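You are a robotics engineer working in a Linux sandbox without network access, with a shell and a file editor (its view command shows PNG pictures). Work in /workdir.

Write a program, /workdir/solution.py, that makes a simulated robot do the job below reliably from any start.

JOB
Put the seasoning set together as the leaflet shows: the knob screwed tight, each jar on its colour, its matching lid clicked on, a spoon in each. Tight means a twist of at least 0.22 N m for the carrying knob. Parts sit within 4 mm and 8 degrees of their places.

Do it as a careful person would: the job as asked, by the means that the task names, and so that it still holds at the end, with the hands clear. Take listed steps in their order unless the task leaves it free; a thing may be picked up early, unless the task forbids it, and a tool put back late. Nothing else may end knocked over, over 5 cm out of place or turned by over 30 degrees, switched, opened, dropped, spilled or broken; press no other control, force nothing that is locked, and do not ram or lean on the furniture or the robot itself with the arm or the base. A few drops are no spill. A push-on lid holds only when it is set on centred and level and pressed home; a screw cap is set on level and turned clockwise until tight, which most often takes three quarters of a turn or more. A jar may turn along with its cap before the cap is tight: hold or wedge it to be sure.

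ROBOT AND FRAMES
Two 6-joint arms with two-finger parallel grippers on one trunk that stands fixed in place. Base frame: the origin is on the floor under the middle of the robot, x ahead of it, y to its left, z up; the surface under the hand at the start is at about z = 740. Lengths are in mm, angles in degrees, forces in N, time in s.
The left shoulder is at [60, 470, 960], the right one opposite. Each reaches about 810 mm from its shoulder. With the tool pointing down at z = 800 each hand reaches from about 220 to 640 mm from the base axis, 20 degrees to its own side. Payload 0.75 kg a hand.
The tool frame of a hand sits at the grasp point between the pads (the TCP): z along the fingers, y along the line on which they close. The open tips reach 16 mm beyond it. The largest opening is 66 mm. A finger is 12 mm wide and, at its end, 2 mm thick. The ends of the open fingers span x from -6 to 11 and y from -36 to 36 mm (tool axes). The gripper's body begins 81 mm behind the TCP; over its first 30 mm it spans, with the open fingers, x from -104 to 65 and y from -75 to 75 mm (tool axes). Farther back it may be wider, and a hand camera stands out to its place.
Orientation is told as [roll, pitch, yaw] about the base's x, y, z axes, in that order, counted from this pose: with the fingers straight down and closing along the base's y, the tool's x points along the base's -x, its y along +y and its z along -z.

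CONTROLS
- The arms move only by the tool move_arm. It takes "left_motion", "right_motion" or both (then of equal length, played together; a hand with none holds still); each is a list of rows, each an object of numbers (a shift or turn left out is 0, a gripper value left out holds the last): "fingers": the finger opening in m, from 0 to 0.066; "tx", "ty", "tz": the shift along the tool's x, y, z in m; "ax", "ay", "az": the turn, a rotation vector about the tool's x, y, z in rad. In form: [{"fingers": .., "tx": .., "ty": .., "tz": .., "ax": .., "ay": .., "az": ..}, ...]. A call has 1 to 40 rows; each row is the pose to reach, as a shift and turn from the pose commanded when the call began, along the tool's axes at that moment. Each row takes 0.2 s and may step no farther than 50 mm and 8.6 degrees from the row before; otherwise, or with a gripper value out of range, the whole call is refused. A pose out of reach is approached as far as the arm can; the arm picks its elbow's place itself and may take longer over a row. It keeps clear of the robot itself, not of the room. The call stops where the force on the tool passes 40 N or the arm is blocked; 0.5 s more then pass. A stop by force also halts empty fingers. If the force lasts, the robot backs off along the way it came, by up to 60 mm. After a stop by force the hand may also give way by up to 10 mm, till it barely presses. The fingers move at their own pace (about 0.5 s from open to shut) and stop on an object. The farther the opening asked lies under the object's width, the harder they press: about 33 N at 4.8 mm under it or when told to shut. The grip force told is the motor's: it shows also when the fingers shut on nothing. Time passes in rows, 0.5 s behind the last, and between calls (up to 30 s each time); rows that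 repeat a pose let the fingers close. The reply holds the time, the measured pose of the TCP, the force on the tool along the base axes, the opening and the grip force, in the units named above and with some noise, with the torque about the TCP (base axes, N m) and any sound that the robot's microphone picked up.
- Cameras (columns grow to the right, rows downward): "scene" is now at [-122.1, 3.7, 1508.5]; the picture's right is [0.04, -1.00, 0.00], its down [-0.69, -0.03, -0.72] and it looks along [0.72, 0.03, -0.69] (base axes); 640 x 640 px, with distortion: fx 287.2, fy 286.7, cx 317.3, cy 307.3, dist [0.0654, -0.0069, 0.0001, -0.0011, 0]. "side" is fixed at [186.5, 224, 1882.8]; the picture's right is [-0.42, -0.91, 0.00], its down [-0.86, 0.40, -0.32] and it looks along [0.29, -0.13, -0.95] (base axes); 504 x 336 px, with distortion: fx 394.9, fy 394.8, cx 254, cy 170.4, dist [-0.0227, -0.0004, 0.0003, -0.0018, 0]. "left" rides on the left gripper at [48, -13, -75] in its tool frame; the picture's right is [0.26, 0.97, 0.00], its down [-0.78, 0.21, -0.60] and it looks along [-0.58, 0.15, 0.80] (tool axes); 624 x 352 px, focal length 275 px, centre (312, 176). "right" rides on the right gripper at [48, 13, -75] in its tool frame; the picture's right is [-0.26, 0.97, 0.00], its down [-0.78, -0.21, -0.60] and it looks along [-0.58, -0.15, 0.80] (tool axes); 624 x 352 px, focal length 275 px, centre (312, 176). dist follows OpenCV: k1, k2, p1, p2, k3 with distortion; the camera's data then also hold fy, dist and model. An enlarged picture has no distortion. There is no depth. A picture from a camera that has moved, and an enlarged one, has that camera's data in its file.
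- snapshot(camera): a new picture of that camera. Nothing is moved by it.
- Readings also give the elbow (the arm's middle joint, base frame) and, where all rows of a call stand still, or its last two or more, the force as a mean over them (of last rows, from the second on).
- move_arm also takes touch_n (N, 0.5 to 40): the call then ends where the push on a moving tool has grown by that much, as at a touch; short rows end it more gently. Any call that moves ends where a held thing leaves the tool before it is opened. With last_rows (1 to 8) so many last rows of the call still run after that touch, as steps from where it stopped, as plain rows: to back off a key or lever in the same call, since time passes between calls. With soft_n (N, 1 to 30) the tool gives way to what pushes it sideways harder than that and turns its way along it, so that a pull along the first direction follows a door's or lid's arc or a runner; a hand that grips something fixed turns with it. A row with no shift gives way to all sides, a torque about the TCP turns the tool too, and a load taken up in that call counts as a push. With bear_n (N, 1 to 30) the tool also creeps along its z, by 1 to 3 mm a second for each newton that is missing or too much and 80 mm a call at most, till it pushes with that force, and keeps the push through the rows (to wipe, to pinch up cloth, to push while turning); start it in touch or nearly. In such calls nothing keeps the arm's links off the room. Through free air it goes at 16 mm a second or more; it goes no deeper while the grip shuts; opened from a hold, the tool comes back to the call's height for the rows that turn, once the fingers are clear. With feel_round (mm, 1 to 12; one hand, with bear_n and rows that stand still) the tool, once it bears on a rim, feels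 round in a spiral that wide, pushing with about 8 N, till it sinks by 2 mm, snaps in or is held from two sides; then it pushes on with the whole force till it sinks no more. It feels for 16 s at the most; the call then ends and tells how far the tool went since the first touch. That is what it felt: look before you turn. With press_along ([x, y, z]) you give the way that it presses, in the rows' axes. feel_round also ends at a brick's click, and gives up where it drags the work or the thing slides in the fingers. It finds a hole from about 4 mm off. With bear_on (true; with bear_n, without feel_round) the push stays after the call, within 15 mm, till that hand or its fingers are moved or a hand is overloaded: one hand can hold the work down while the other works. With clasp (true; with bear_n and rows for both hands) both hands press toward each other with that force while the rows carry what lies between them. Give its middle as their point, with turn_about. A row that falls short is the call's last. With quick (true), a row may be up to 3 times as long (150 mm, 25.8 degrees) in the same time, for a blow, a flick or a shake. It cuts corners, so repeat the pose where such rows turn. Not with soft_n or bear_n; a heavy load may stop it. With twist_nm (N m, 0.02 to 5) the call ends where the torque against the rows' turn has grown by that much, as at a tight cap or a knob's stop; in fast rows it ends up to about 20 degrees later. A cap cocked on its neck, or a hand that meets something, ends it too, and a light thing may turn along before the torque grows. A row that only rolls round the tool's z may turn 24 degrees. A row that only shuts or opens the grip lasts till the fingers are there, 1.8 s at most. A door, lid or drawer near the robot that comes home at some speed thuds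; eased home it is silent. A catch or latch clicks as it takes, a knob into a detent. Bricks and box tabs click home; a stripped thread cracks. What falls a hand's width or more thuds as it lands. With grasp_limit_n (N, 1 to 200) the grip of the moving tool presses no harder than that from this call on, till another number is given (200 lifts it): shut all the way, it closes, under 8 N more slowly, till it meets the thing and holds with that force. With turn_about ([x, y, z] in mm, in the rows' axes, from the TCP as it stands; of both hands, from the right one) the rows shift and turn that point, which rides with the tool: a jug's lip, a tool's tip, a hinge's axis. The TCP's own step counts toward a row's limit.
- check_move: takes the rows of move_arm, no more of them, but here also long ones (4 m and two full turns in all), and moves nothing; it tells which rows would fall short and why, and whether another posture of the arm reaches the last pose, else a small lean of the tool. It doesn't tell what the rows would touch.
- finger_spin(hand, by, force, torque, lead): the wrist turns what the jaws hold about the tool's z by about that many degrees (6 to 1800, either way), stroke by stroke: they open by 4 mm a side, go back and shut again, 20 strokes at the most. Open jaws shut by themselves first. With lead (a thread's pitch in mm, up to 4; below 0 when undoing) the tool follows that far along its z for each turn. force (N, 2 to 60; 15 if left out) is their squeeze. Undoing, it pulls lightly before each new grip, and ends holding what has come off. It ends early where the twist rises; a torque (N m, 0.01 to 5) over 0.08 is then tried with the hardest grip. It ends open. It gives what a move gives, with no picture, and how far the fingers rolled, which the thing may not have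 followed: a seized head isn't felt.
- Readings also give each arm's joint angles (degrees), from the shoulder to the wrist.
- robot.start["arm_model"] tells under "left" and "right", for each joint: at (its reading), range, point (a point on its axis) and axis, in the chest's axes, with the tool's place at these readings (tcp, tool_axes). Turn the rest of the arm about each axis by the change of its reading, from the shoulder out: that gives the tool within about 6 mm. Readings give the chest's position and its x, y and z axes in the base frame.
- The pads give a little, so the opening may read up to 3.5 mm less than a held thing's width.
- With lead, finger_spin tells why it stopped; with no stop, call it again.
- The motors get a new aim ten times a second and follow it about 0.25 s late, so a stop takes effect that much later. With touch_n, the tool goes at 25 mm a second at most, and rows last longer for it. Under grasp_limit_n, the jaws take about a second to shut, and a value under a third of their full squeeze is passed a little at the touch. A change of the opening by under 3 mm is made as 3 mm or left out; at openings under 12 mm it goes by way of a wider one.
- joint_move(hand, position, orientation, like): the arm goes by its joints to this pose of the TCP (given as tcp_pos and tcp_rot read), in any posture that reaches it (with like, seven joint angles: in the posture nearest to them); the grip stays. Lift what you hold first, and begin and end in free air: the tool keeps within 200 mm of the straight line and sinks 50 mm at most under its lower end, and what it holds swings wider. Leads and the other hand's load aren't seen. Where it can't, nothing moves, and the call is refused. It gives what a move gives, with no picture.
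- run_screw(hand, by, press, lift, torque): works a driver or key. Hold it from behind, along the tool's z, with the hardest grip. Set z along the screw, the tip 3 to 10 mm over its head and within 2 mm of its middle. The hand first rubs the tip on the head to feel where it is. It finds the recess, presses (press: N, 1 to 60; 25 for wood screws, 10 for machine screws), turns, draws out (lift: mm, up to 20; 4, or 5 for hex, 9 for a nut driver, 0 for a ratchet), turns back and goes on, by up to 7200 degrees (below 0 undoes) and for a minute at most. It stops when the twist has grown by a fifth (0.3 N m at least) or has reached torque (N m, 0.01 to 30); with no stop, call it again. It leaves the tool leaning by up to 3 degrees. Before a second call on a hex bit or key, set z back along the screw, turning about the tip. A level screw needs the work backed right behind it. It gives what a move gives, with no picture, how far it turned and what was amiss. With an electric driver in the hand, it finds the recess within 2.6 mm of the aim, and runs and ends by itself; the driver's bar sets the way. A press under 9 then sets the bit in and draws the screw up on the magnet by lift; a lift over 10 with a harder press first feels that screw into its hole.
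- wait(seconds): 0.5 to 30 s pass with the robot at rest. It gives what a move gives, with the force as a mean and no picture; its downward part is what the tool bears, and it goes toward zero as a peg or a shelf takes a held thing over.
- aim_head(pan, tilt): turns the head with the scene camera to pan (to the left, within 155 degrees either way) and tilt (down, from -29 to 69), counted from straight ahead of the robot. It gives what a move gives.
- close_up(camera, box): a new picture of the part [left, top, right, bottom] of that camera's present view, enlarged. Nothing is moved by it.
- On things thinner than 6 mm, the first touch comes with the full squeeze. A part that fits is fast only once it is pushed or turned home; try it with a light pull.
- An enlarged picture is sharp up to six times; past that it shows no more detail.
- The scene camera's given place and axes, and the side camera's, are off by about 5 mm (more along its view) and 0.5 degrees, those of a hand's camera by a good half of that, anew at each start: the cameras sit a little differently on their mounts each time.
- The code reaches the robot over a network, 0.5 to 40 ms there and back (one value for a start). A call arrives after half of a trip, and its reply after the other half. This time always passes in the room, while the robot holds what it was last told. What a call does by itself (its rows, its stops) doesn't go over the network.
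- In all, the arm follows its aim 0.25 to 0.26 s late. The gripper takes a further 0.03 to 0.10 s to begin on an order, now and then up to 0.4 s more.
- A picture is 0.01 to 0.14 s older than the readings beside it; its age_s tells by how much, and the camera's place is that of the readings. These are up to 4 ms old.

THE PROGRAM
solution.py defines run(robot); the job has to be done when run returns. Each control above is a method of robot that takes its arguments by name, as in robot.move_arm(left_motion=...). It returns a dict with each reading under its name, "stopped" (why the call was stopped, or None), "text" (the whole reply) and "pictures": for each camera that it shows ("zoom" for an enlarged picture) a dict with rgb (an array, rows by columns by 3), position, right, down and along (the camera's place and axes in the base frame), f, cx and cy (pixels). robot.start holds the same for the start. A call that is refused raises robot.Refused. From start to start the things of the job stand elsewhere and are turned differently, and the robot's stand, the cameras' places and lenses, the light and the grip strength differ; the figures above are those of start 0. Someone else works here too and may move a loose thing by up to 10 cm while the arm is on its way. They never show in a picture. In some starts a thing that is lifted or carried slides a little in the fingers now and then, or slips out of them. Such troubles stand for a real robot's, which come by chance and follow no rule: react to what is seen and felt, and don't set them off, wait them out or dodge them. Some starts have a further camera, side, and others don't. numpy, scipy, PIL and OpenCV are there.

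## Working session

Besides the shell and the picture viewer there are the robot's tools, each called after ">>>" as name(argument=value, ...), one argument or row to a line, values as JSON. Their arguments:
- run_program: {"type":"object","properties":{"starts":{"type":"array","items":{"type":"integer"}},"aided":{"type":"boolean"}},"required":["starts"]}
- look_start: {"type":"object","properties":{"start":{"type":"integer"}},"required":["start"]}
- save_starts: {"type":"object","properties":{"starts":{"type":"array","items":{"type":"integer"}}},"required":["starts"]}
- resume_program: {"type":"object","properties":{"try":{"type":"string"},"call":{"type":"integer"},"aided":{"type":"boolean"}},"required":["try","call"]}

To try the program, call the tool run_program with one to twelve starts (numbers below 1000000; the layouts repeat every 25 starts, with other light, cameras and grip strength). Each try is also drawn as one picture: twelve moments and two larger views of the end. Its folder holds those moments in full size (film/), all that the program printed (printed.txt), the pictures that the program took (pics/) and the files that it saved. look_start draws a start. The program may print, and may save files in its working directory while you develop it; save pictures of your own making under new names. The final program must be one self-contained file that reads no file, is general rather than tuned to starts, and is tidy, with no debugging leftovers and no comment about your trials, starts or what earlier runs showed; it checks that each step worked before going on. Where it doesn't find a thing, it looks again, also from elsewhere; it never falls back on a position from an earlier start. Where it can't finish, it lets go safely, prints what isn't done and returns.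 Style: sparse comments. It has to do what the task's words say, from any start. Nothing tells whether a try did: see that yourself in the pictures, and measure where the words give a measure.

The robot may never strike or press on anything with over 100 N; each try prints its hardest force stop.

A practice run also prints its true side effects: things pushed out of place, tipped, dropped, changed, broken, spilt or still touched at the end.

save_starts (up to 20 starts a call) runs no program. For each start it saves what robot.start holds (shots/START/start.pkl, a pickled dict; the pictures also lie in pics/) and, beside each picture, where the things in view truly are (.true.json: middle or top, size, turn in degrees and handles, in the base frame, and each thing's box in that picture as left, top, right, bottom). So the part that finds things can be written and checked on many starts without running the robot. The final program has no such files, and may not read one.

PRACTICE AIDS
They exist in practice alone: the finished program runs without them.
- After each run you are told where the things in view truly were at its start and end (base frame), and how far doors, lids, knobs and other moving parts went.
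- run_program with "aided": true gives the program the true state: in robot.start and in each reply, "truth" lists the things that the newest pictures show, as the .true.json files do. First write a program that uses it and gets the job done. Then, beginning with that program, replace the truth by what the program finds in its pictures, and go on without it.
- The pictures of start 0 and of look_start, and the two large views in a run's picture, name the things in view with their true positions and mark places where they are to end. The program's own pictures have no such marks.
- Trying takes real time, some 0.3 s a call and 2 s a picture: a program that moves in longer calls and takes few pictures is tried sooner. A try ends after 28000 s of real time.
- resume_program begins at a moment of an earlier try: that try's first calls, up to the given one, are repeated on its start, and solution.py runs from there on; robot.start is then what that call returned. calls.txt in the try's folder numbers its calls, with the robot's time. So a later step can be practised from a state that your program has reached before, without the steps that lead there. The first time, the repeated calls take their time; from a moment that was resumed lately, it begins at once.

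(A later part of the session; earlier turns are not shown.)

```bash
cd /workdir; cat src/70_hands*
```

```text
# ---------------------------------------------------------------- picking and placing

STEEP = (0, 10, 20, 28, -10, -20, -30)
TILTS = STEEP + (36, 42, 46, 49, 52, -42, -49)
UNDER = tuple(range(90, 271, 10))
ASKEW = tuple(sign * tilt for tilt in range(46, 157, 5) for sign in (1, -1))
SPOON_GRIPS = {'stem': ASKEW, 'cornered stem': ASKEW, 'spoon': ASKEW}
PADS = np.array([3.0, 0.0, 10.0])
Goal = collections.namedtuple('Goal', 'poses costs hovers')
Plan = collections.namedtuple('Plan', 'cost arm grip grasp')


def grasps(grip, tilts):
    """Tool poses in a part's frame, by tilt from its axis and turn about it. The guard's hub holds in eight turns."""
    (height, depth), tilts = GRIPS[grip][:2], np.asarray(tilts, float)[:, None]
    if grip == 'lid':
        height = height + 1.6 * ramp(np.abs(tilts), 10, 36)[..., None]
    R = rot(2, TURNS[3::6] if grip == 'guard' else TURNS) @ rot(1, 180 - tilts)
    return pose(UP * height - R @ (0 if grip == 'knob' else 3, 0, 16 - depth), R)


def usual_grips(thing):
    return SPOON_GRIPS if thing.kind == 'spoon' else {thing.kind: TILTS}


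def opening(grip, share=1.0):
    return min(GRIPS[grip][2] + share * GRIPS[grip][3], WIDE)


def crowding(clearance):
    return np.interp(clearance, (-5, 0, 2, 4, 8, 12, 18, 26), (np.inf, 40, 12, 5, 2, 0.8, 0.3, 0))


def corners(thing):
    return apply(thing.world, list(itertools.product(*zip(thing.shape.lo, thing.shape.hi))))


class Hands(Eyes):
    """What the two arms do with single things."""

    reserved = np.zeros(CELLS, bool)

    def rate(self, arm, poses, width, relief, via=(), load=0.0):
        """The cost of each pose: infinite if it, or one on the way to it, is out of reach or blocked."""
        cost = np.full(poses.shape[:-2], np.inf)
        able = np.all([arm.reaches(T) for T in (poses, *via)], 0)
        if able.any():
            cost[able] = crowding(relief.clearance(arm.outline(poses[able], width, False))) + 8 * arm.balks(poses[able])
            cost[able] += sum(strain(arm.ik(T[able]), load) for T in (poses, *via)) / 1.5
        return cost

    def rate_take(self, arm, thing, grip, G, relief):
        T = thing.grounded @ G
        cost = self.rate(arm, T, opening(grip), relief, [shifted(T, 30 * UP)], WEIGHTS.get(grip, 0))
        cost += 2 * ~arm.reaches(backed(T, 70)) + 2.5 * thing.peered_into(apply(T, arm.mount[:3, 3]))
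        cost += 5 * (grip == 'spoon' and not thing.upright) + 6 * (grip == 'cornered stem')
        return cost + (np.arccos(np.clip(-T[..., 2, 2], -1, 1)) / DEG / 30) ** 2 + (T[..., 2, 1] / 0.25) ** 2

    def rate_put(self, arm, goal, grip, G, relief):
        G = G[..., None, :, :]
        cost = self.rate(arm, goal.poses @ G, opening(grip, 0.6), relief, [goal.hovers @ G], WEIGHTS.get(grip, 0))
        return goal.costs + cost + (np.maximum(62 - arm.ik(goal.hovers @ G)[..., 2], 0) / 8) ** 2

    def around(self, thing):
        """What is in the way of taking a thing; after some failures the fingers may brush it."""
        return Relief(cv2.erode(self.heights([thing]), None, iterations=min(self.failures // 2, 2)))

    def plan(self, thing, goal, arms, grips):
        """The best arm and grasp for bringing a thing to the goal, if there is any."""
        relief, best = self.around(thing), None
        for arm, (grip, tilts) in itertools.product(arms, grips.items()):
            G = grasps(grip, tilts)
            cost = self.varied(self.rate_take(arm, thing, grip, G, relief))
            keep = np.isfinite(cost) & (cost.argsort(1).argsort(1) < max(2, 500 // len(goal.poses) if goal else 1))
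            keep &= cost < cost.min() + 15
            G, cost = G[keep], cost[keep]
            if len(G) and goal:
                cost += self.rate_put(arm, goal, grip, G, relief).min(1)
            if len(G) and cost.min() < (best.cost if best else np.inf):
                best = Plan(cost.min(), arm, grip, G[np.argmin(cost)])
        return best

    def rate_goal(self, arm, goal):
        return self.rate_put(arm, goal, arm.hold, inv(arm.held.T), self.relief())

    def room(self, without):
        """For each cell, the distance to the nearest obstacle or to the table's edge."""
        free = (self.heights(without) == 0) & ~self.reserved & (grown(1 - self.surface, 4) == 0)
        return cv2.distanceTransform(np.uint8(free), cv2.DIST_L2, 5) * CELL

    def free_places(self, thing, arm, user, stances=None):
        """Places on the table where one arm can put the thing so that the user can take it well."""
        spots, room = GRID[::4, ::4].reshape(-1, 3), self.room(self.group(thing))
        spare = room[cells(spots)] - (40 if thing.kind == 'spoon' else thing.shape.hi[0])
        cost = np.interp(spare, (8, 15, 25, 45), (np.inf, 6, 2.5, 0)) + 0.006 * norm(spots - thing.pos)
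        cost += (np.maximum(user.radial(spots) - 490, 0) / 60) ** 2 + (np.maximum(300 - spots[:, 0], 0) / 40) ** 2
        cost += (np.maximum(arm.radial(spots) - 600, 0) / 50) ** 2 + (np.maximum(300 - user.radial(spots), 0) / 30) ** 2
        cost += self.varied(8 * (user.radial(spots) > 545))
        cost[(arm.radial(spots) > 700) | (norm((spots - thing.pos)[:, :2]) < (80 if thing.parent else 30))] = np.inf
        if stances is None:
            stances = thing.stances()[1][::2] if thing.kind == 'spoon' else flat(0, 0, TURNS[::2], 0)
        poses, costs = [], []
        for _ in range(6):
            i = np.argmin(cost)
            poses += list(shifted(stances, spots[i]))
            costs += [cost[i]] * len(stances)
            cost[norm(spots - spots[i]) < 45] = np.inf
        poses = np.array(poses)
        spare = room[cells(apply(poses, thing.shape.cloud(10.0)))].min(1)
        return Goal(poses, costs + crowding(spare - 3), shifted(poses, 25 * UP))

    def sight(self, arm, thing, shift):
        """Measures a thing on the table from where the hand is; returns the view."""
        view, last = arm.view(), thing.T
        outlines, _ = fit([(view, [thing], 2 * shift)], {thing: thing.resting(shift)}, self.things)
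        self.note('sight ' + thing.name, view, outlines, (thing.T - last)[:3, 3].round(1))
        if support(outlines) < 0.42:
            thing.T = last
            if thing.kind != 'stand':
                self.lose(thing)
            raise Mishap(f'the {thing.name} is not where it was')
        return view

    def check_neighbours(self, view, thing):
        """Measures the things next to this one, and makes sure that those in plain view have not been moved."""
        for other in self.others(thing):
            last, rest, apart = other.T, self.others(other), norm(other.middle - thing.middle) - other.shape.radius
            if other.parent is None and apart < 160:
                points = apply(last, next(iter(other.looks.values())).core_and_halo()[0])
                plain = (view.visible(points, rest, -1.0) & view.inside(view.project(points))).mean() > 0.5
                score = refine([view], other, rest, 5)
                self.note('neighbour ' + other.name, None, [], plain, round(score, 2), round(apart))
                if score < FOUND + 0.1 or apart > 70:
                    other.T = last
                if plain and score < 0.15 and not other.doubtful:
                    other.doubtful = True
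                    raise Mishap(f'the {other.name} has been moved')

    def play(self, arm, amount):
        """How the held thing may have moved between the fingers."""
        thing = arm.held
        basis = freedom((amount, 0.25, amount), (0.3, amount, 0.3 + amount / 4))
        return thing.unturned(adjoint(inv(thing.T) @ pose(PADS)) @ basis)

    def holds(self, arm):
        return abs(arm.width - GRIPS[arm.hold][2] + 1.2) < (2.4 if 'stem' in arm.hold else 3.5)

    def find_swing(self, arm, views):
        """Where a view does not bear out the hold, tries whether the thing has swung or slid far; tells if so."""
        thing, last = arm.held, arm.held.T
        watched = views[-1].camera is not arm.camera

        def agreement():
            outlines = [Outline(view, thing, self.things) for view in views]
            return min(o.support() * ramp(o.view.inside(o.uv).sum(), 10, 35) for o in outlines)

        turns = (10, 20, 32, 45, 60, 75) if thing.kind == 'spoon' else (10, 20, 32, 45, 60)
        guesses = [pose(PADS, rot(1, sign * turn)) @ pose(-PADS) @ last for turn in turns for sign in (1, -1)]
        guesses += [backed(last, slide) for slide in (7, -7, 13, -13, 19, -19) if watched]
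        results = [(max(agreement() + 0.15, 0.5 if watched else 0.65), last)]
        for thing.T in guesses if agreement() < (0.4 if watched else 0.45) else ():
            for amount in (4, 1.5):
                fit([(view, [thing], 2 * amount + 1) for view in views], {thing: self.play(arm, amount)}, self.things)
            results.append((agreement(), thing.T))
        thing.T = max(results, key=lambda r: r[0])[1]
        self.note('swing', None, None, np.round([r[0] for r in results], 2), to_twist(inv(last) @ thing.T)) if len(results) > 1 else 0  #!
        return thing.T is not last

    def check_hold(self, arm):
        """Makes sure that the thing is still in the fingers and sees how it sits there; tells whether it has swung."""
        thing, before, results = arm.held, arm.held.T, []
        if not self.holds(arm):
            raise Mishap(f'the {thing.name} is not in the hand')
        view = arm.view()
        for amount, radius, trusted in ((0.8, 0, 0.18), (4, 9, 0)):
            thing.T = before
            outlines, _ = fit([(view, [thing], radius)], {thing: self.play(arm, amount)}, self.things)
            results.append((support(outlines) + trusted, thing.T))
        thing.T = max(results, key=lambda r: r[0])[1]
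        self.note('hold ' + thing.name, view, [Outline(view, thing, self.things)], to_twist(inv(before) @ thing.T), np.round([r[0] for r in results], 2))
        return self.find_swing(arm, [view])

    def close_on(self, arm, thing, grip, G):
        """Goes the last stretch to the grasp and shuts the fingers; tries less deep if they meet a wider part."""
        arm.trim()
        for back in (0, 5):
            T = backed(thing.world @ G, back)
            arm.move(T, 12)
            miss = (inv(arm.tool.T) @ T)[:3, 3]
            arm.grip(0)
            arm.hold, width = grip, arm.width
            self.note('gripped', None, None, thing.name, arm.width, miss.round(1))
            if self.holds(arm):
                return shifted(inv(G), miss * (1, 0, 1))
            arm.grip(opening(grip))
            if not 0 < width - GRIPS[grip][2] < 9 or grip != 'spoon':
                break
        arm.move(backed(T, 30), 15)
        thing.doubtful = True
        raise Mishap(f'the fingers missed the {thing.name}')

    def pull(self, arm, thing):
        """The freest way to slide a heavy thing in to where the shoulder can lift it."""
        turns, heights = np.arange(-40, 41, 10.0), self.heights(self.group(thing))
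        inward = unit((arm.shoulder - thing.pos) * (1, 1, 0)) * max(arm.radial(thing.pos) - 625, 0)
        ways = rot(2, turns) @ inward / np.cos(turns * DEG)[:, None]
        room = cv2.distanceTransform(np.uint8(heights == 0), cv2.DIST_L2, 5) * CELL
        spare = np.minimum(room[cells(apply(thing.world, thing.shape.cloud(10.0)) + ways[:, None])], 12)
        return ways[np.argmax(spare.min(1) + 10 * spare.mean(1) - np.abs(turns) / 20)]

    def pick(self, thing, plan):
        """Looks at the thing and lifts it as planned. Does nothing more if the look shows the plan to be poor."""
        _, arm, grip, G = plan
        self.park(arm.other)
        before = self.rate_take(arm, thing, grip, G, self.around(thing))
        self.look_at(arm, thing, np.array([shifted(backed(thing.world @ G, back), UP * rise)
                                           for rise in (0, 25, 50, 80) for back in (70, 100, 130, 40, 10)]))
        self.check_neighbours(self.sight(arm, thing, 10), thing)
        if self.rate_take(arm, thing, grip, G, self.around(thing)) > before + 6:
            return False
        T = thing.world @ G
        self.travel(arm, backed(T, 35) if arm.reaches(backed(T, 35)) else shifted(T, 30 * UP), opening(grip))
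        if 'stem' not in grip:
            self.sight(arm, thing, 3)
        thing.T = self.close_on(arm, thing, grip, G)
        thing.parent, arm.held, arm.load = arm.tool, thing, WEIGHTS.get(grip, 0)
        arm.lift(25, aside=self.pull(arm, thing) if grip == 'stand' else 0)
        self.check_hold(arm)
        return True

    def release(self, arm, parent=None):
        thing, arm.load = arm.held, 0
        arm.rest()
        thing.attach(parent)
        arm.held = None
        arm.grip(opening(arm.hold, 0.6))

    def stand_off(self, arm, T):
        """A pose straight behind this one from which the hand can travel, clear of the other arm."""
        poses = np.array([backed(T, back) for back in range(70, 161, 30)])
        return poses[np.argmax(arm.other.gap(arm.outline(poses, WIDE)))]

    def plan_handover(self, giver, goal):
        """Where the giver should hold the thing out, and how the other hand should take it for the goal."""
        thing, taker, grip = giver.held, giver.other, giver.held.kind
        G = grasps(grip, (0,) if grip == 'knob' else TILTS if grip == 'spoon' else STEEP)[:, ::2].reshape(-1, 4, 4)
        giving = cKDTree(apply(inv(thing.T), gripper_points(opening(giver.hold, 0.6))))
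        gap = giving.query(apply(G, gripper_points(opening(grip))))[0].min(1)
        cost = crowding(gap - 3) + (np.arccos(-G[:, 2, 2].clip(-1, 1)) / DEG / 25) ** 2
        G, cost = G[np.argsort(cost)[:60]], np.sort(cost)[:60]
        cost += self.rate_put(taker, goal, grip, G, self.relief()).min(1)
        grid = np.array(list(itertools.product(TURNS[::2], range(15, 100, 20), TURNS[::2])), float)
        R = rot(2, grid[:, 0]) @ rot(1, 180 - grid[:, 1]) @ rot(2, grid[:, 2])
        spots = np.array(list(itertools.product((340, 420), (-60, 0, 60), (1010, 1060))), float)
        offers = pose(spots[:, None], R).reshape(-1, 4, 4)
        offers = offers[giver.reaches(offers) & giver.reaches(backed(offers, 160))]

        def awkward(arm, T):
            return strain(arm.ik(T)) + 12 * np.maximum(arm.sign * T[..., 1, 2] + 0.3, 0)

        offers = offers[np.argsort(awkward(giver, offers))[:2500]]
        takes = (offers @ thing.T)[:, None] @ G
        cost = cost + awkward(giver, offers)[:, None] + awkward(taker, takes)
        cost += 4 * np.maximum(takes[..., 2, 2] + 0.3, 0)
        cost[~(taker.reaches(takes) & taker.reaches(backed(takes, 160)))] = np.inf
        i, k = np.unravel_index(np.argmin(self.varied(cost)), cost.shape)
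        self.note('handover', None, None, thing.name, cost[i, k].round(1), offers[i][:3, 2:].T.round(2).tolist(), takes[i, k][:3, 2].round(2), G[k][:3, 2].round(2))
        if not np.isfinite(cost[i, k]):
            raise Mishap(f'the {thing.name} cannot be passed to the other hand')
        return offers[i], G[k]

    def reach_for(self, taker, G):
        """Brings the open hand up to what the other one holds out; backs away if that has swung. Tells which."""
        giver, thing = taker.other, taker.other.held
        start = self.stand_off(taker, thing.world @ G)
        self.travel(taker, start, WIDE)
        for back, width in ((60, WIDE), (28, opening(thing.kind))):
            taker.move(backed(thing.world @ G, back), 15, width)
            view = taker.view()
            view.blockers = list(taker.fingers.values())
            fit([(view, [thing, *giver.fingers.values()], back / 5)],
                {giver.tool: freedom(back / 15, 0.7), thing: self.play(giver, 0.7)}, giver.body)
            outlines = [Outline(view, b, giver.body) for b in (thing, *giver.fingers.values())]  #!
            self.note('take ' + thing.name, view, outlines, to_twist(inv(giver.fk(giver.q)) @ giver.tool.T))
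            view.blockers += giver.body
            if self.find_swing(giver, [view]):
                taker.move(start, 15)
                self.park(taker)
                return False
        return True

    def hand_over(self, giver, goal):
        thing, taker = giver.held, giver.other
        for _ in range(4):
            offer, G = self.plan_handover(giver, goal)
            self.travel(giver, offer)
            if not self.check_hold(giver) and self.reach_for(taker, G):
                break
        else:
            raise Mishap(f'the {thing.name} keeps swinging in the fingers')
        grasped = self.close_on(taker, thing, thing.kind, G)
        self.release(giver, taker.tool)
        thing.T, taker.held, taker.load = grasped, thing, WEIGHTS.get(thing.kind, 0)
        giver.move(self.stand_off(giver, giver.fk(giver.goal)), 20)
        self.park(giver)
        self.check_hold(taker)
        return taker

    def carry(self, arm, goal):
        """Brings the held thing over that pose of the goal which suits the hold; tells which it is."""
        for _ in range(3):
            cost = self.rate_goal(arm, goal)
            if not np.isfinite(cost.min()):
                break
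            self.travel(arm, goal.hovers[np.argmin(cost)] @ inv(arm.held.T))
            if not self.check_hold(arm):
                return np.argmin(cost)
        raise Mishap(f'the {arm.held.name} cannot be put down as it is held')

    def set_down(self, arm, goal):
        thing, target = arm.held, goal.poses[self.carry(arm, goal)]
        arm.trim()
        arm.move(shifted(target @ inv(thing.T), -2 * UP), 8)
        self.release(arm)
        thing.T = shifted(target, (thing.pos - target[:3, 3]) * (1, 1, 0))
        arm.lift(25)

    def put_aside(self, arm):
        """Frees the hand if there is room: rests the thing properly if the hold allows, else lowers it as it hangs."""
        thing, goal = arm.held, self.free_places(arm.held, arm, arm)
        if np.isfinite(self.rate_goal(arm, goal).min()):
            self.set_down(arm, goal)
        elif thing.kind not in PERIODS:
            tilts = np.array([0.0, 25, 45, -25, -45])[:, None]
            tools = pose(R=rot(2, TURNS[::4]) @ rot(1, 180 - tilts)).reshape(-1, 4, 4)
            hanging = tools @ thing.T
            lowest = np.minimum(apply(hanging, thing.shape.cloud(5.0))[..., 2].min(1) - 2,
                                apply(tools, gripper_points(WIDE))[..., 2].min(1) - 12)
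            stances = shifted(hanging, -apply(hanging, thing.shape.middle) * (1, 1, 0) - np.outer(lowest, UP))
            goal = self.free_places(thing, arm, arm, stances)
            self.set_down(arm, goal._replace(costs=goal.costs + apply(goal.poses, thing.shape.middle)[:, 2] / 3))
            self.lose(thing)

    def relocate(self, thing, user, depth=0):
        """Puts the thing where the user can take it easily, standing it up if it has fallen over."""
        for _ in range(3):
            self.make_sure_of(thing)
            goals = {arm: self.free_places(thing, arm, user) for arm in self.arms}
            grips = usual_grips(thing)
            plans = [p for arm, goal in goals.items() if (p := self.plan(thing, goal, [arm], grips))]
            if thing.fallen and (p := self.plan(thing, None, self.arms, {thing.kind + ' foot': UNDER})):
                plans.append(p._replace(cost=p.cost + 20))
            if not plans:
                break
            plan = min(plans, key=lambda p: p.cost)
            self.note('relocate', None, None, thing.name, plan.arm.side, plan.grip, round(plan.cost, 1))
            if self.pick(thing, plan):
                arm = plan.arm if plan.grip in grips else self.hand_over(plan.arm, goals[plan.arm.other])
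                return self.set_down(arm, goals[arm])
        if depth or not self.failures:
            thing.doubtful = True
            raise Mishap(f'the {thing.name} cannot be taken where it is')
        self.free_up(thing)

    def grip_cost(self, thing, without=()):
        """How hard it would be for any hand to take the thing, were those others not there."""
        grips = {thing.kind + ' foot': UNDER} if thing.fallen else usual_grips(thing)
        things, self.things = self.things, [t for t in self.things if t not in without]
        plan = self.plan(thing, None, self.arms, grips)
        self.things = things
        return plan.cost if plan else np.inf

    def free_up(self, thing):
        """Makes room to grip a thing: moves a part next to it away if that helps, else nudges it."""
        near = [t for t in self.others(thing)
                if t.parent is None and t.kind not in PERIODS and norm(t.middle - thing.middle) < 130]
        if not near or self.failures % 4 == 0 or self.grip_cost(thing, near) > 30:
            return self.nudge(thing)
        other = min(near, key=lambda t: self.varied(norm(t.middle - thing.middle) / 10 - t.shape.hi[2] / 10))
        self.relocate(other, min(self.arms, key=lambda a: a.radial(other.pos)), 1)

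    def nudge(self, thing):
        """Pushes a thing slowly with shut fingers to where it can be gripped."""
        last, middle, points = thing.T, thing.middle, apply(thing.grounded, thing.shape.cloud())
        before, after, brink = self.around(None), self.around(thing), blur(1 - self.surface, 6)
        R = (rot(2, TURNS[::4]) @ rot(1, 180 - np.arange(-45.0, 46, 15)[:, None])).reshape(-1, 3, 3)
        top, pushes = points[:, 2].max(), []
        for way, by in itertools.product(rot(2, TURNS[::2]) @ (1, 0, 0), (40, 70)):
            thing.T = shifted(last, by * way)
            blocked = any(after.heights[cells(points + step * way)].any() for step in (40, by))
            blocked |= brink[cells(thing.middle)] > brink[cells(middle)] + 0.05
            gain = np.inf if blocked else self.grip_cost(thing) + by / 20
            thing.T = last
            for arm, (level, gap) in itertools.product(self.arms, (((2 * TABLE + top) / 3, 10), (top - 6, 5))):
                behind = ((points[points[:, 2] > level] - middle) @ way).min() - gap
                starts = pose(np.r_[(middle + behind * way)[:2], level] - R @ (3, 0, 16), R)
                ends = shifted(starts, (by + gap) * way)
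                cost = self.rate(arm, starts, 0, before, [shifted(starts, 50 * UP)]) + self.rate(arm, ends, 0, after)
                pushes.append((self.varied(gain + cost.min() - gap), arm, starts[cost.argmin()], by * way, gap * way))
        cost, arm, start, shift, gap = min(pushes, key=lambda push: push[0])
        self.note('nudge', None, None, thing.name, round(cost, 1), arm.side, start[:3, 2:].T.round(2).tolist(), shift, gap)
        thing.doubtful = True
        if not np.isfinite(cost):
            raise Mishap(f'the {thing.name} can be neither taken nor pushed')
        self.park(arm.other)
        self.travel(arm, shifted(start, 50 * UP), 0)
        for height in (12, 0):
            arm.trim()
            arm.move(shifted(start, height * UP), 8)
        arm.move(shifted(start, shift + gap), 2)
        thing.T = shifted(last, shift)
        arm.lift(50, aside=-gap)

    def make_sure_of(self, thing):
        self.locate(thing)
        if thing.doubtful and thing.kind not in PERIODS:
            self.examine(thing)

    def fetch(self, thing, goal, arms, tilts, limit=14):
        """Gets the thing into one of these hands, held so that it can go to the goal."""
        for moves in range(6):
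            if self.holder(thing):
                return self.holder(thing)
            self.make_sure_of(thing)
            plan = self.plan(thing, goal, arms, {thing.kind: tilts})
            self.note('fetch', None, None, thing.name, plan and (plan.arm.side, round(float(plan.cost), 1), plan.grasp[:3, 2].round(2)))
            lying_spoon = thing.kind == 'spoon' and not thing.upright
            if plan and plan.cost < limit + 8 * moves:
                self.pick(thing, plan)
            elif lying_spoon and (plan := self.plan(thing, None, [self.left], SPOON_GRIPS)) and 'stem' in plan.grip:
                self.note('for handover', None, None, plan.arm.side, plan.grip, round(float(plan.cost), 1), (thing.world @ plan.grasp)[:3, 2].round(2))
                if self.pick(thing, plan):
                    self.hand_over(plan.arm, goal)
            else:
                user = min(arms, key=lambda a: a.radial(thing.pos))
                self.relocate(thing, user.other if thing.kind == 'spoon' else user)
        raise Mishap(f'there is no good way to take the {thing.name}')
```

```bash
cd /workdir; sed -n 1,300p src/80_job*
```

```text
# ---------------------------------------------------------------- the job

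# How high each part ends on what carries it, and how far above that it meets its opening.
LEVELS = {'short spacer': (PLATE_TOP, 132.5), 'guard': (PLATE_TOP + 22, 110.5), 'long spacer': (PLATE_TOP + 50, 82.5),
          'knob': (PLATE_TOP + 120, 12.5), 'jar': (SEAT_FLOOR, 32.8), 'lid': (60.7, 9.3), 'spoon': (-41, 55)}
SIDES = np.arange(0, 360, 90)
TIGHT, PRESSES = 0.43, (11, 7, 15)


class Job(Hands):
    def __init__(self, robot):
        super().__init__(robot)
        self.stock = [Thing(kind) for kind in ('stand', 'rack', 'guard', 'peg board')]
        self.stock += [Thing(kind, None, colour) for kind in ('lid', 'jar') for colour in COLOURS]
        self.stock += [Thing(kind) for kind in ('knob', 'long spacer') + ('spoon',) * 4 + ('short spacer',)]
        self.parts = {thing.name: thing for thing in self.stock}
        self.spoons = [thing for thing in self.stock if thing.kind == 'spoon']
        self.stand, self.guard, self.seats = self.parts['stand'], self.parts['guard'], {}
        self.gathered = self.stationed = self.tight = False

    def look_round(self):
        """Finds the things afresh, calibrates the arms on them and maps what else is in the way."""
        self.park(*self.arms)
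        self.things, self.missing, self.head = [], list(self.stock), None
        for thing in self.stock:
            thing.doubtful, thing.lost_at, thing.not_at = False, None, []
        view = self.overview()
        self.surface = table_top(view)
        self.take_stock(view)
        if self.stand not in self.things:
            raise Mishap('the stand is nowhere to be seen')
        self.clutter = map_clutter(view, [], self.things)
        for arm in self.arms:
            arm.adjust(np.zeros(6))
            self.calibrate_camera(arm)
        views = self.calibrate_arms(self.stand, view)
        marks = {thing: thing.pos for thing in self.things if thing.kind in ('stand', 'guard')}
        view = self.survey()
        if any(norm(thing.pos - place) > 7 for thing, place in marks.items()):
            raise Mishap('things were moved meanwhile')
        for each in views:
            self.take_stock(each, FOUND + 0.08)
        self.missing = [t for t in self.missing if t.kind not in ('rack', 'peg board')]
        self.surface, self.clutter = table_top(view), map_clutter(view, views, self.things)
        self.read_seats(views + [view])

    def read_seats(self, views):
        """Tells which seat has which colour; what was seen before stands unless these views say otherwise."""
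        disc = Shape().turned([(17, SEAT_FLOOR - 1), (17, SEAT_FLOOR + 1)]).core_and_halo()[0]
        shares = {(colour, seat): shown(views, colour, apply(self.stand.T, disc + (*seat, 0)))
                  + 0.08 * (self.seats.get(colour) == seat) for colour in COLOURS for seat in SEATS}
        order = max(itertools.permutations(SEATS), key=lambda seats: sum(map(shares.get, zip(COLOURS, seats))))
        self.seats = dict(zip(COLOURS, order))

    def gather(self):
        """Hunts for the parts that are hidden from the head, and looks closer at doubtful ones."""
        for _ in range(2):
            if self.missing:
                self.hunt(list(self.missing), self.survey(), all)
            unfound = len(self.missing)
            for thing in [t for t in self.things if t.doubtful and t.kind not in PERIODS]:
                with contextlib.suppress(Mishap):
                    self.examine(thing)
            if len(self.missing) == unfound:
                break
        self.gathered = True

    def in_the_way(self, station, margin=32):
        loose = [t for t in self.things if t.kind not in PERIODS and t.parent is None]
        return [t for t in loose if np.abs(apply(inv(station) @ t.T, t.shape.cloud(7.0))[:, :2]).max(1).min()
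                < 83 + min(margin, 17 if t.kind in ('spoon', 'short spacer') else 32)]

    def choose_station(self):
        """A place for the stand where the right hand reaches it from straight above, and the left one at a slant."""
        self.reserved = np.zeros(CELLS, bool)
        room = self.room([t for t in self.things if t.kind not in PERIODS] + [self.stand])
        plate = self.stand.shape.cloud(10.0)

        def cost(T):
            right, left = self.right.radial(T[:3, 3]), self.left.radial(T[:3, 3])
            reach = (max(right - 495, 0) / 14) ** 2 + (max(left - 660, 0) / 18) ** 2
            spare = room[cells(apply(T, plate))].min()
            askew = abs(wrap(heading(T[:3, 0]) - heading(T[:3, 3] - self.right.shoulder), 90)) / 15
            return reach + askew + np.interp(spare, (0, 6, 15, 30), (100, 6, 1, 0)) + 0.7 * len(self.in_the_way(T))

        return min((flat(x, y, heading(np.array([x, y, 0]) - self.right.shoulder) + turn) for turn in (0, 22, 45, 67)
                    for x in range(320, 470, 10) for y in range(-200, -10, 10)), key=cost)

    def bring_stand(self):
        """Clears a place within good reach and moves the stand there."""
        stand = self.stand
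        if not self.holder(stand):
            self.locate(stand)
            self.station = self.choose_station()
        arm = min(self.arms, key=lambda a: max(a.radial(stand.pos), 730) + a.sign)
        pulled = shifted(stand.world, self.pull(arm, stand))
        self.reserved = np.any([np.abs(apply(inv(T), GRID)[..., :2]).max(-1) < 112 for T in (self.station, pulled)], 0)
        self.note('station', None, None, self.station[:2, 3], [t.name for t in self.in_the_way(self.station)], (pulled - stand.world)[:2, 3])
        for thing in dict.fromkeys(self.in_the_way(self.station) + self.in_the_way(pulled, 3)):
            self.relocate(thing, self.left if thing.kind == 'spoon' else self.right)
        poses = self.station @ flat(0, 0, SIDES, 0)
        goal = Goal(poses, np.zeros(4), shifted(poses, 28 * UP))
        self.set_down(self.fetch(stand, goal, [arm], TILTS, np.inf), goal)
        self.reserved = np.abs(apply(inv(self.station), GRID)[..., :2]).max(-1) < 112
        self.read_seats([self.survey()])
        self.stationed = True

    def watch(self, arm, point):
        """Brings the idle arm's camera to see, from the side, what the other holds over this point."""
        poses, cost = self.viewpoints(arm, point, 270, (35, 45, 55, 65))
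        cameras, held = (poses @ arm.camera.T)[:, :3, 3], arm.other.held
        parallel = np.abs(unit((point - cameras)[:, :2]) @ unit((point - arm.other.camera.pos)[:2]))
        cost += 2 * parallel - 3 * poses[:, 2, 2]
        points = apply(held.world, held.shape.cloud(held.shape.radius / 3))
        points, bodies = np.vstack([points, points - 25 * UP]), self.built() + arm.other.body
        seen = np.array([view.visible(points, bodies, -1.0).mean() for view in map(arm.view_from, poses)])
        self.note('watch', None, None, seen[np.argmin(cost)].round(2), seen[np.argmin(cost - 6 * seen)].round(2), len(seen)) if len(poses) else 0  #!
        if len(poses):
            self.travel(arm, poses[np.argmin(cost - 6 * seen)], WIDE)
        return len(poses) > 0

    def built(self):
        return self.group(self.stand)

    def level_stand(self):
        """Lays the stand's model flat again, and tells how it may have moved."""
        self.stand.T = flat(*self.stand.pos[:2], heading(self.stand.T[:3, 0]))
        free = {self.stand: freedom((4, 4, 1.5), (0.25, 0.25, 1.5))}
        if self.guard.parent is self.stand:
            free[self.guard] = freedom((0.2, 0.2, 0.1), (0.2, 0.2, 1))
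        return free

    def measure(self, arm, place, watched):
        """Measures the held thing and its place together, by one camera or both."""
        thing, other = arm.held, arm.other
        views, free = [arm.view()], {**self.level_stand(), thing: self.play(arm, 1.0)}
        if place.parent is not self.stand:
            free[place.parent] = freedom((0.6, 0.6, 0.2), (0.3, 0.3, 0))
        if watched:
            views.append(other.view(np.vstack([corners(self.stand), corners(thing)])))
            free[other.tool] = freedom(3, 0.5)
        before = inv(place.world) @ thing.world  #!
        groups = [(view, bodies, 8) for view in views for bodies in (self.built(), [thing])]
        outlines, _ = fit(groups, free, self.things)
        if self.find_swing(arm, views):
            outlines, _ = fit(groups, {**free, thing: self.play(arm, 1.0)}, self.things)
        for v in views:  #!
            self.note('measure ' + thing.name, v, outlines, to_twist(inv(before) @ inv(place.world) @ thing.world))
        if min(support([o for o in outlines if (o.body is thing) == held]) for held in (True, False)) < 0.35:
            raise Mishap(f'the {thing.name} or the stand does not look as it should')

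    def lower(self, arm, place, height, pace, aside=(0, 0, 0)):
        """Brings the held thing to that height over its place."""
        arm.move(shifted(backed(place.world, -height), aside) @ inv(arm.held.T), pace)

    def sink(self, arm, place, *stages, play=7):
        """Lowers the held thing to each height at its pace, as long as it goes down freely."""
        for height, pace in stages:
            self.lower(arm, place, height, pace)
            self.note('down', None, None, height, arm.miss(arm.held.T[:3, 3]).round(1))
            if arm.miss(arm.held.T[:3, 3])[2] > play:
                raise Mishap(f'the {arm.held.name} is held up on its way in')

    def work_in(self, arm, place, height, play):
        """Moves a thing that rests on a rim about, till it is within that play of its height; tells whether it is."""
        thing = arm.held
        aim = backed(place.world, -height) @ inv(thing.T)
        if thing.kind == 'knob':
            paths = [aim @ thing.T @ flat(0, 0, 20 * np.sin(np.pi * eased(9)), 0) @ inv(thing.T)]
        else:
            paths = [shifted(aim, rot(2, np.arange(k, k + 180, 22.5)) @ (1.2 + k / 240, 0, 0))
                     for k in range(0, 900, 180) if thing.kind != 'spoon']
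        for k, path in enumerate(paths):
            if arm.miss(thing.T[:3, 3])[2] < play and (k or thing.kind != 'knob'):
                break
            arm.follow(arm.ik(path))
            self.note('work', None, None, arm.miss(thing.T[:3, 3]).round(1))
        return arm.miss(thing.T[:3, 3])[2] < play

    def enter(self, arm, place):
        """Lowers the held thing into the opening of its place; tries again where it catches."""
        thing, entry = arm.held, LEVELS[arm.held.kind][1]
        depth, play = {'jar': (13, 5), 'lid': (9, 6)}.get(thing.kind, (9, 5))
        watched = self.watch(arm.other, apply(place.world, (entry - 20) * UP))
        for aside in ((0, 0), (0, 0), (-2, 0), (2, 0), (0, 2), (0, -2)):
            aside = rot(2, arm.q[0]) @ (*aside, 0)
            self.measure(arm, place, watched)
            for height in (16, 10, 5):
                self.lower(arm, place, entry + height, 3, aside)
                self.note('stage', None, None, height, arm.miss(thing.T[:3, 3]).round(1))
                arm.trim(thing.T[:3, 3], 0.8 if height > 10 else 0.6)
                if height == 10:
                    self.measure(arm, place, watched)
            self.lower(arm, place, entry - depth, 1.2, aside)
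            self.note('in', None, None, arm.miss(thing.T[:3, 3]).round(1))
            if self.work_in(arm, Frame(shifted(place.world, aside)), entry - depth, play):
                return
            arm.lift(28 + depth, 12)
        raise Mishap(f'the {thing.name} does not go in')

    def bring(self, thing, carrier, arms, tilts=STEEP, drops=(0,)):
        """Fetches a part and starts it into its place; returns the arm, the place and how far it may drop there."""
        level, entry = LEVELS[thing.kind]
        spot = rot(2, self.skew() / 2)[:2, :2] @ self.seats[thing.colour] if thing.kind == 'jar' else (0, 0)
        turn, drop = np.array(list(itertools.product(SIDES if thing is self.guard else TURNS, drops)), float).T
        places = flat(*spot, turn, level)
        poses = carrier.world @ places
        goal = Goal(shifted(poses, np.outer(drop, UP)), drop / 12, shifted(poses, (entry + 28) * UP))
        arm = self.fetch(thing, goal, arms, tilts)
        thing.place = Frame(places[0], carrier)
        i = self.carry(arm, goal)
        place = Frame(places[i], carrier)
        self.enter(arm, place)
        return arm, place, drop[i]

    def inspect(self, view, thing, shift=2.0, turn=2.0):
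        """Measures a part on the stand; tells how well each body then agrees with the picture."""
        last = thing.T  #!
        free = {**self.level_stand(), thing: thing.unturned(freedom(shift, (2, 2, turn)))}
        outlines, _ = fit([(view, self.built(), 6), (view, [thing], 2 * shift)], free, self.things)
        self.note('inspect ' + thing.name, view, outlines, to_twist(inv(last) @ thing.T))
        return {body: support([o for o in outlines if o.body is body]) for body in self.built()}

    def confirm(self, arm, thing, place):
        """Checks that the part sits in its place, from several sides if in doubt. If not, it counts as loose again."""
        for look in range(3):
            thing.T = place
            if look:
                self.look_at(arm, thing)
            seen = self.inspect(arm.view(), thing)[thing] > 0.42
            if seen and norm((thing.T - place)[:3, 3]) < 6.5 and angle_between(thing.T[:3, 2], UP) < 7:
                thing.T = pose(place[:3, 3], rot(2, heading(thing.T[:3, 0])))
                return
        if seen:
            thing.attach(None)
        else:
            self.lose(thing)
        raise Mishap(f'the {thing.name} is not in its place')

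    def leave(self, arm, place):
        thing = arm.held
        self.release(arm, place.parent)
        thing.T = place.T
        arm.lift(55)
        self.confirm(arm, thing, place.T)

    def thread(self, thing):
        """Slides a spacer or the guard down the post."""
        arms = self.arms if thing is self.guard else [self.right]
        tilts = {'guard': TILTS, 'short spacer': STEEP + (36,), 'long spacer': (0, 10, 20, -10, -20, -30)}[thing.kind]
        arm, place, drop = self.bring(thing, self.stand, arms, tilts, (0, 12, 24, 36, 48))
        self.sink(arm, place, (drop + 10, 20), play=10)
        arm.trim(thing.T[:3, 3])
        self.sink(arm, place, (drop - 1, 4), play=10)
        self.note('down', None, None, drop, arm.miss(thing.T[:3, 3]).round(1))
        self.leave(arm, place)

    def skew(self):
        return wrap(heading(self.guard.T[:3, 0]), 90)

    def measure_skew(self, arm):
        """Measures how the guard and the stand under it are turned, trying other turns where they look wrong."""
        view, stand, guard = arm.view(), self.stand, self.guard
        for part in (guard, stand):
            last, skew, results = stand.T, heading(guard.T[:3, 0]), []
            for turn in sorted(range(-42, 43, 7), key=abs):
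                stand.T = last @ flat(0, 0, -turn * (part is stand), 0)
                guard.T = flat(0, 0, skew + turn, LEVELS['guard'][0])
                results.append((self.inspect(view, guard, 0.5, 3)[part], stand.T, guard.T))
                if results[-1][0] > 0.68:
                    break
            score, stand.T, guard.T = max(results, key=lambda r: r[0])
            guard.T = flat(0, 0, heading(guard.T[:3, 0]), LEVELS['guard'][0])
            if score < 0.42:
                raise Mishap(f'the {part.name} does not look as it should')

    def square_guard(self):
        """Nudges the guard near a corner with shut fingers until its holes are over the seats."""
        arm, guard = self.right, self.guard
        for _ in range(4):
            if abs(self.skew()) < 1.2:
                return
            self.park(arm.other)
            way = np.sign(self.skew())
            R = rot(2, 90 * way) @ TOOL_DOWN
            beside, touch = (flat(0, 0, SIDES, 0) @ pose((x, -68 * way, 13), R) for x in (96, 89))
            side = np.argmin(self.varied(self.rate(arm, guard.world @ beside, 0, self.relief([guard, self.stand]))))
            self.travel(arm, shifted(guard.world @ beside[side], 35 * UP), 0)
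            self.measure_skew(arm)
            pivot, turn = guard.world, 0
            for T in (beside[side], touch[side]):
                arm.trim()
                arm.move(pivot @ T, 8)
            for _ in range(5):
                skew = self.skew()
                if skew * way < 0.6:
                    break
                arm.follow(arm.ik(pivot @ flat(0, 0, turn - skew * eased(abs(skew) / 1.2), 0) @ touch[side]))
                turn, guard.T = turn - skew, guard.T @ flat(0, 0, -skew, 0)
                self.measure_skew(arm)
```

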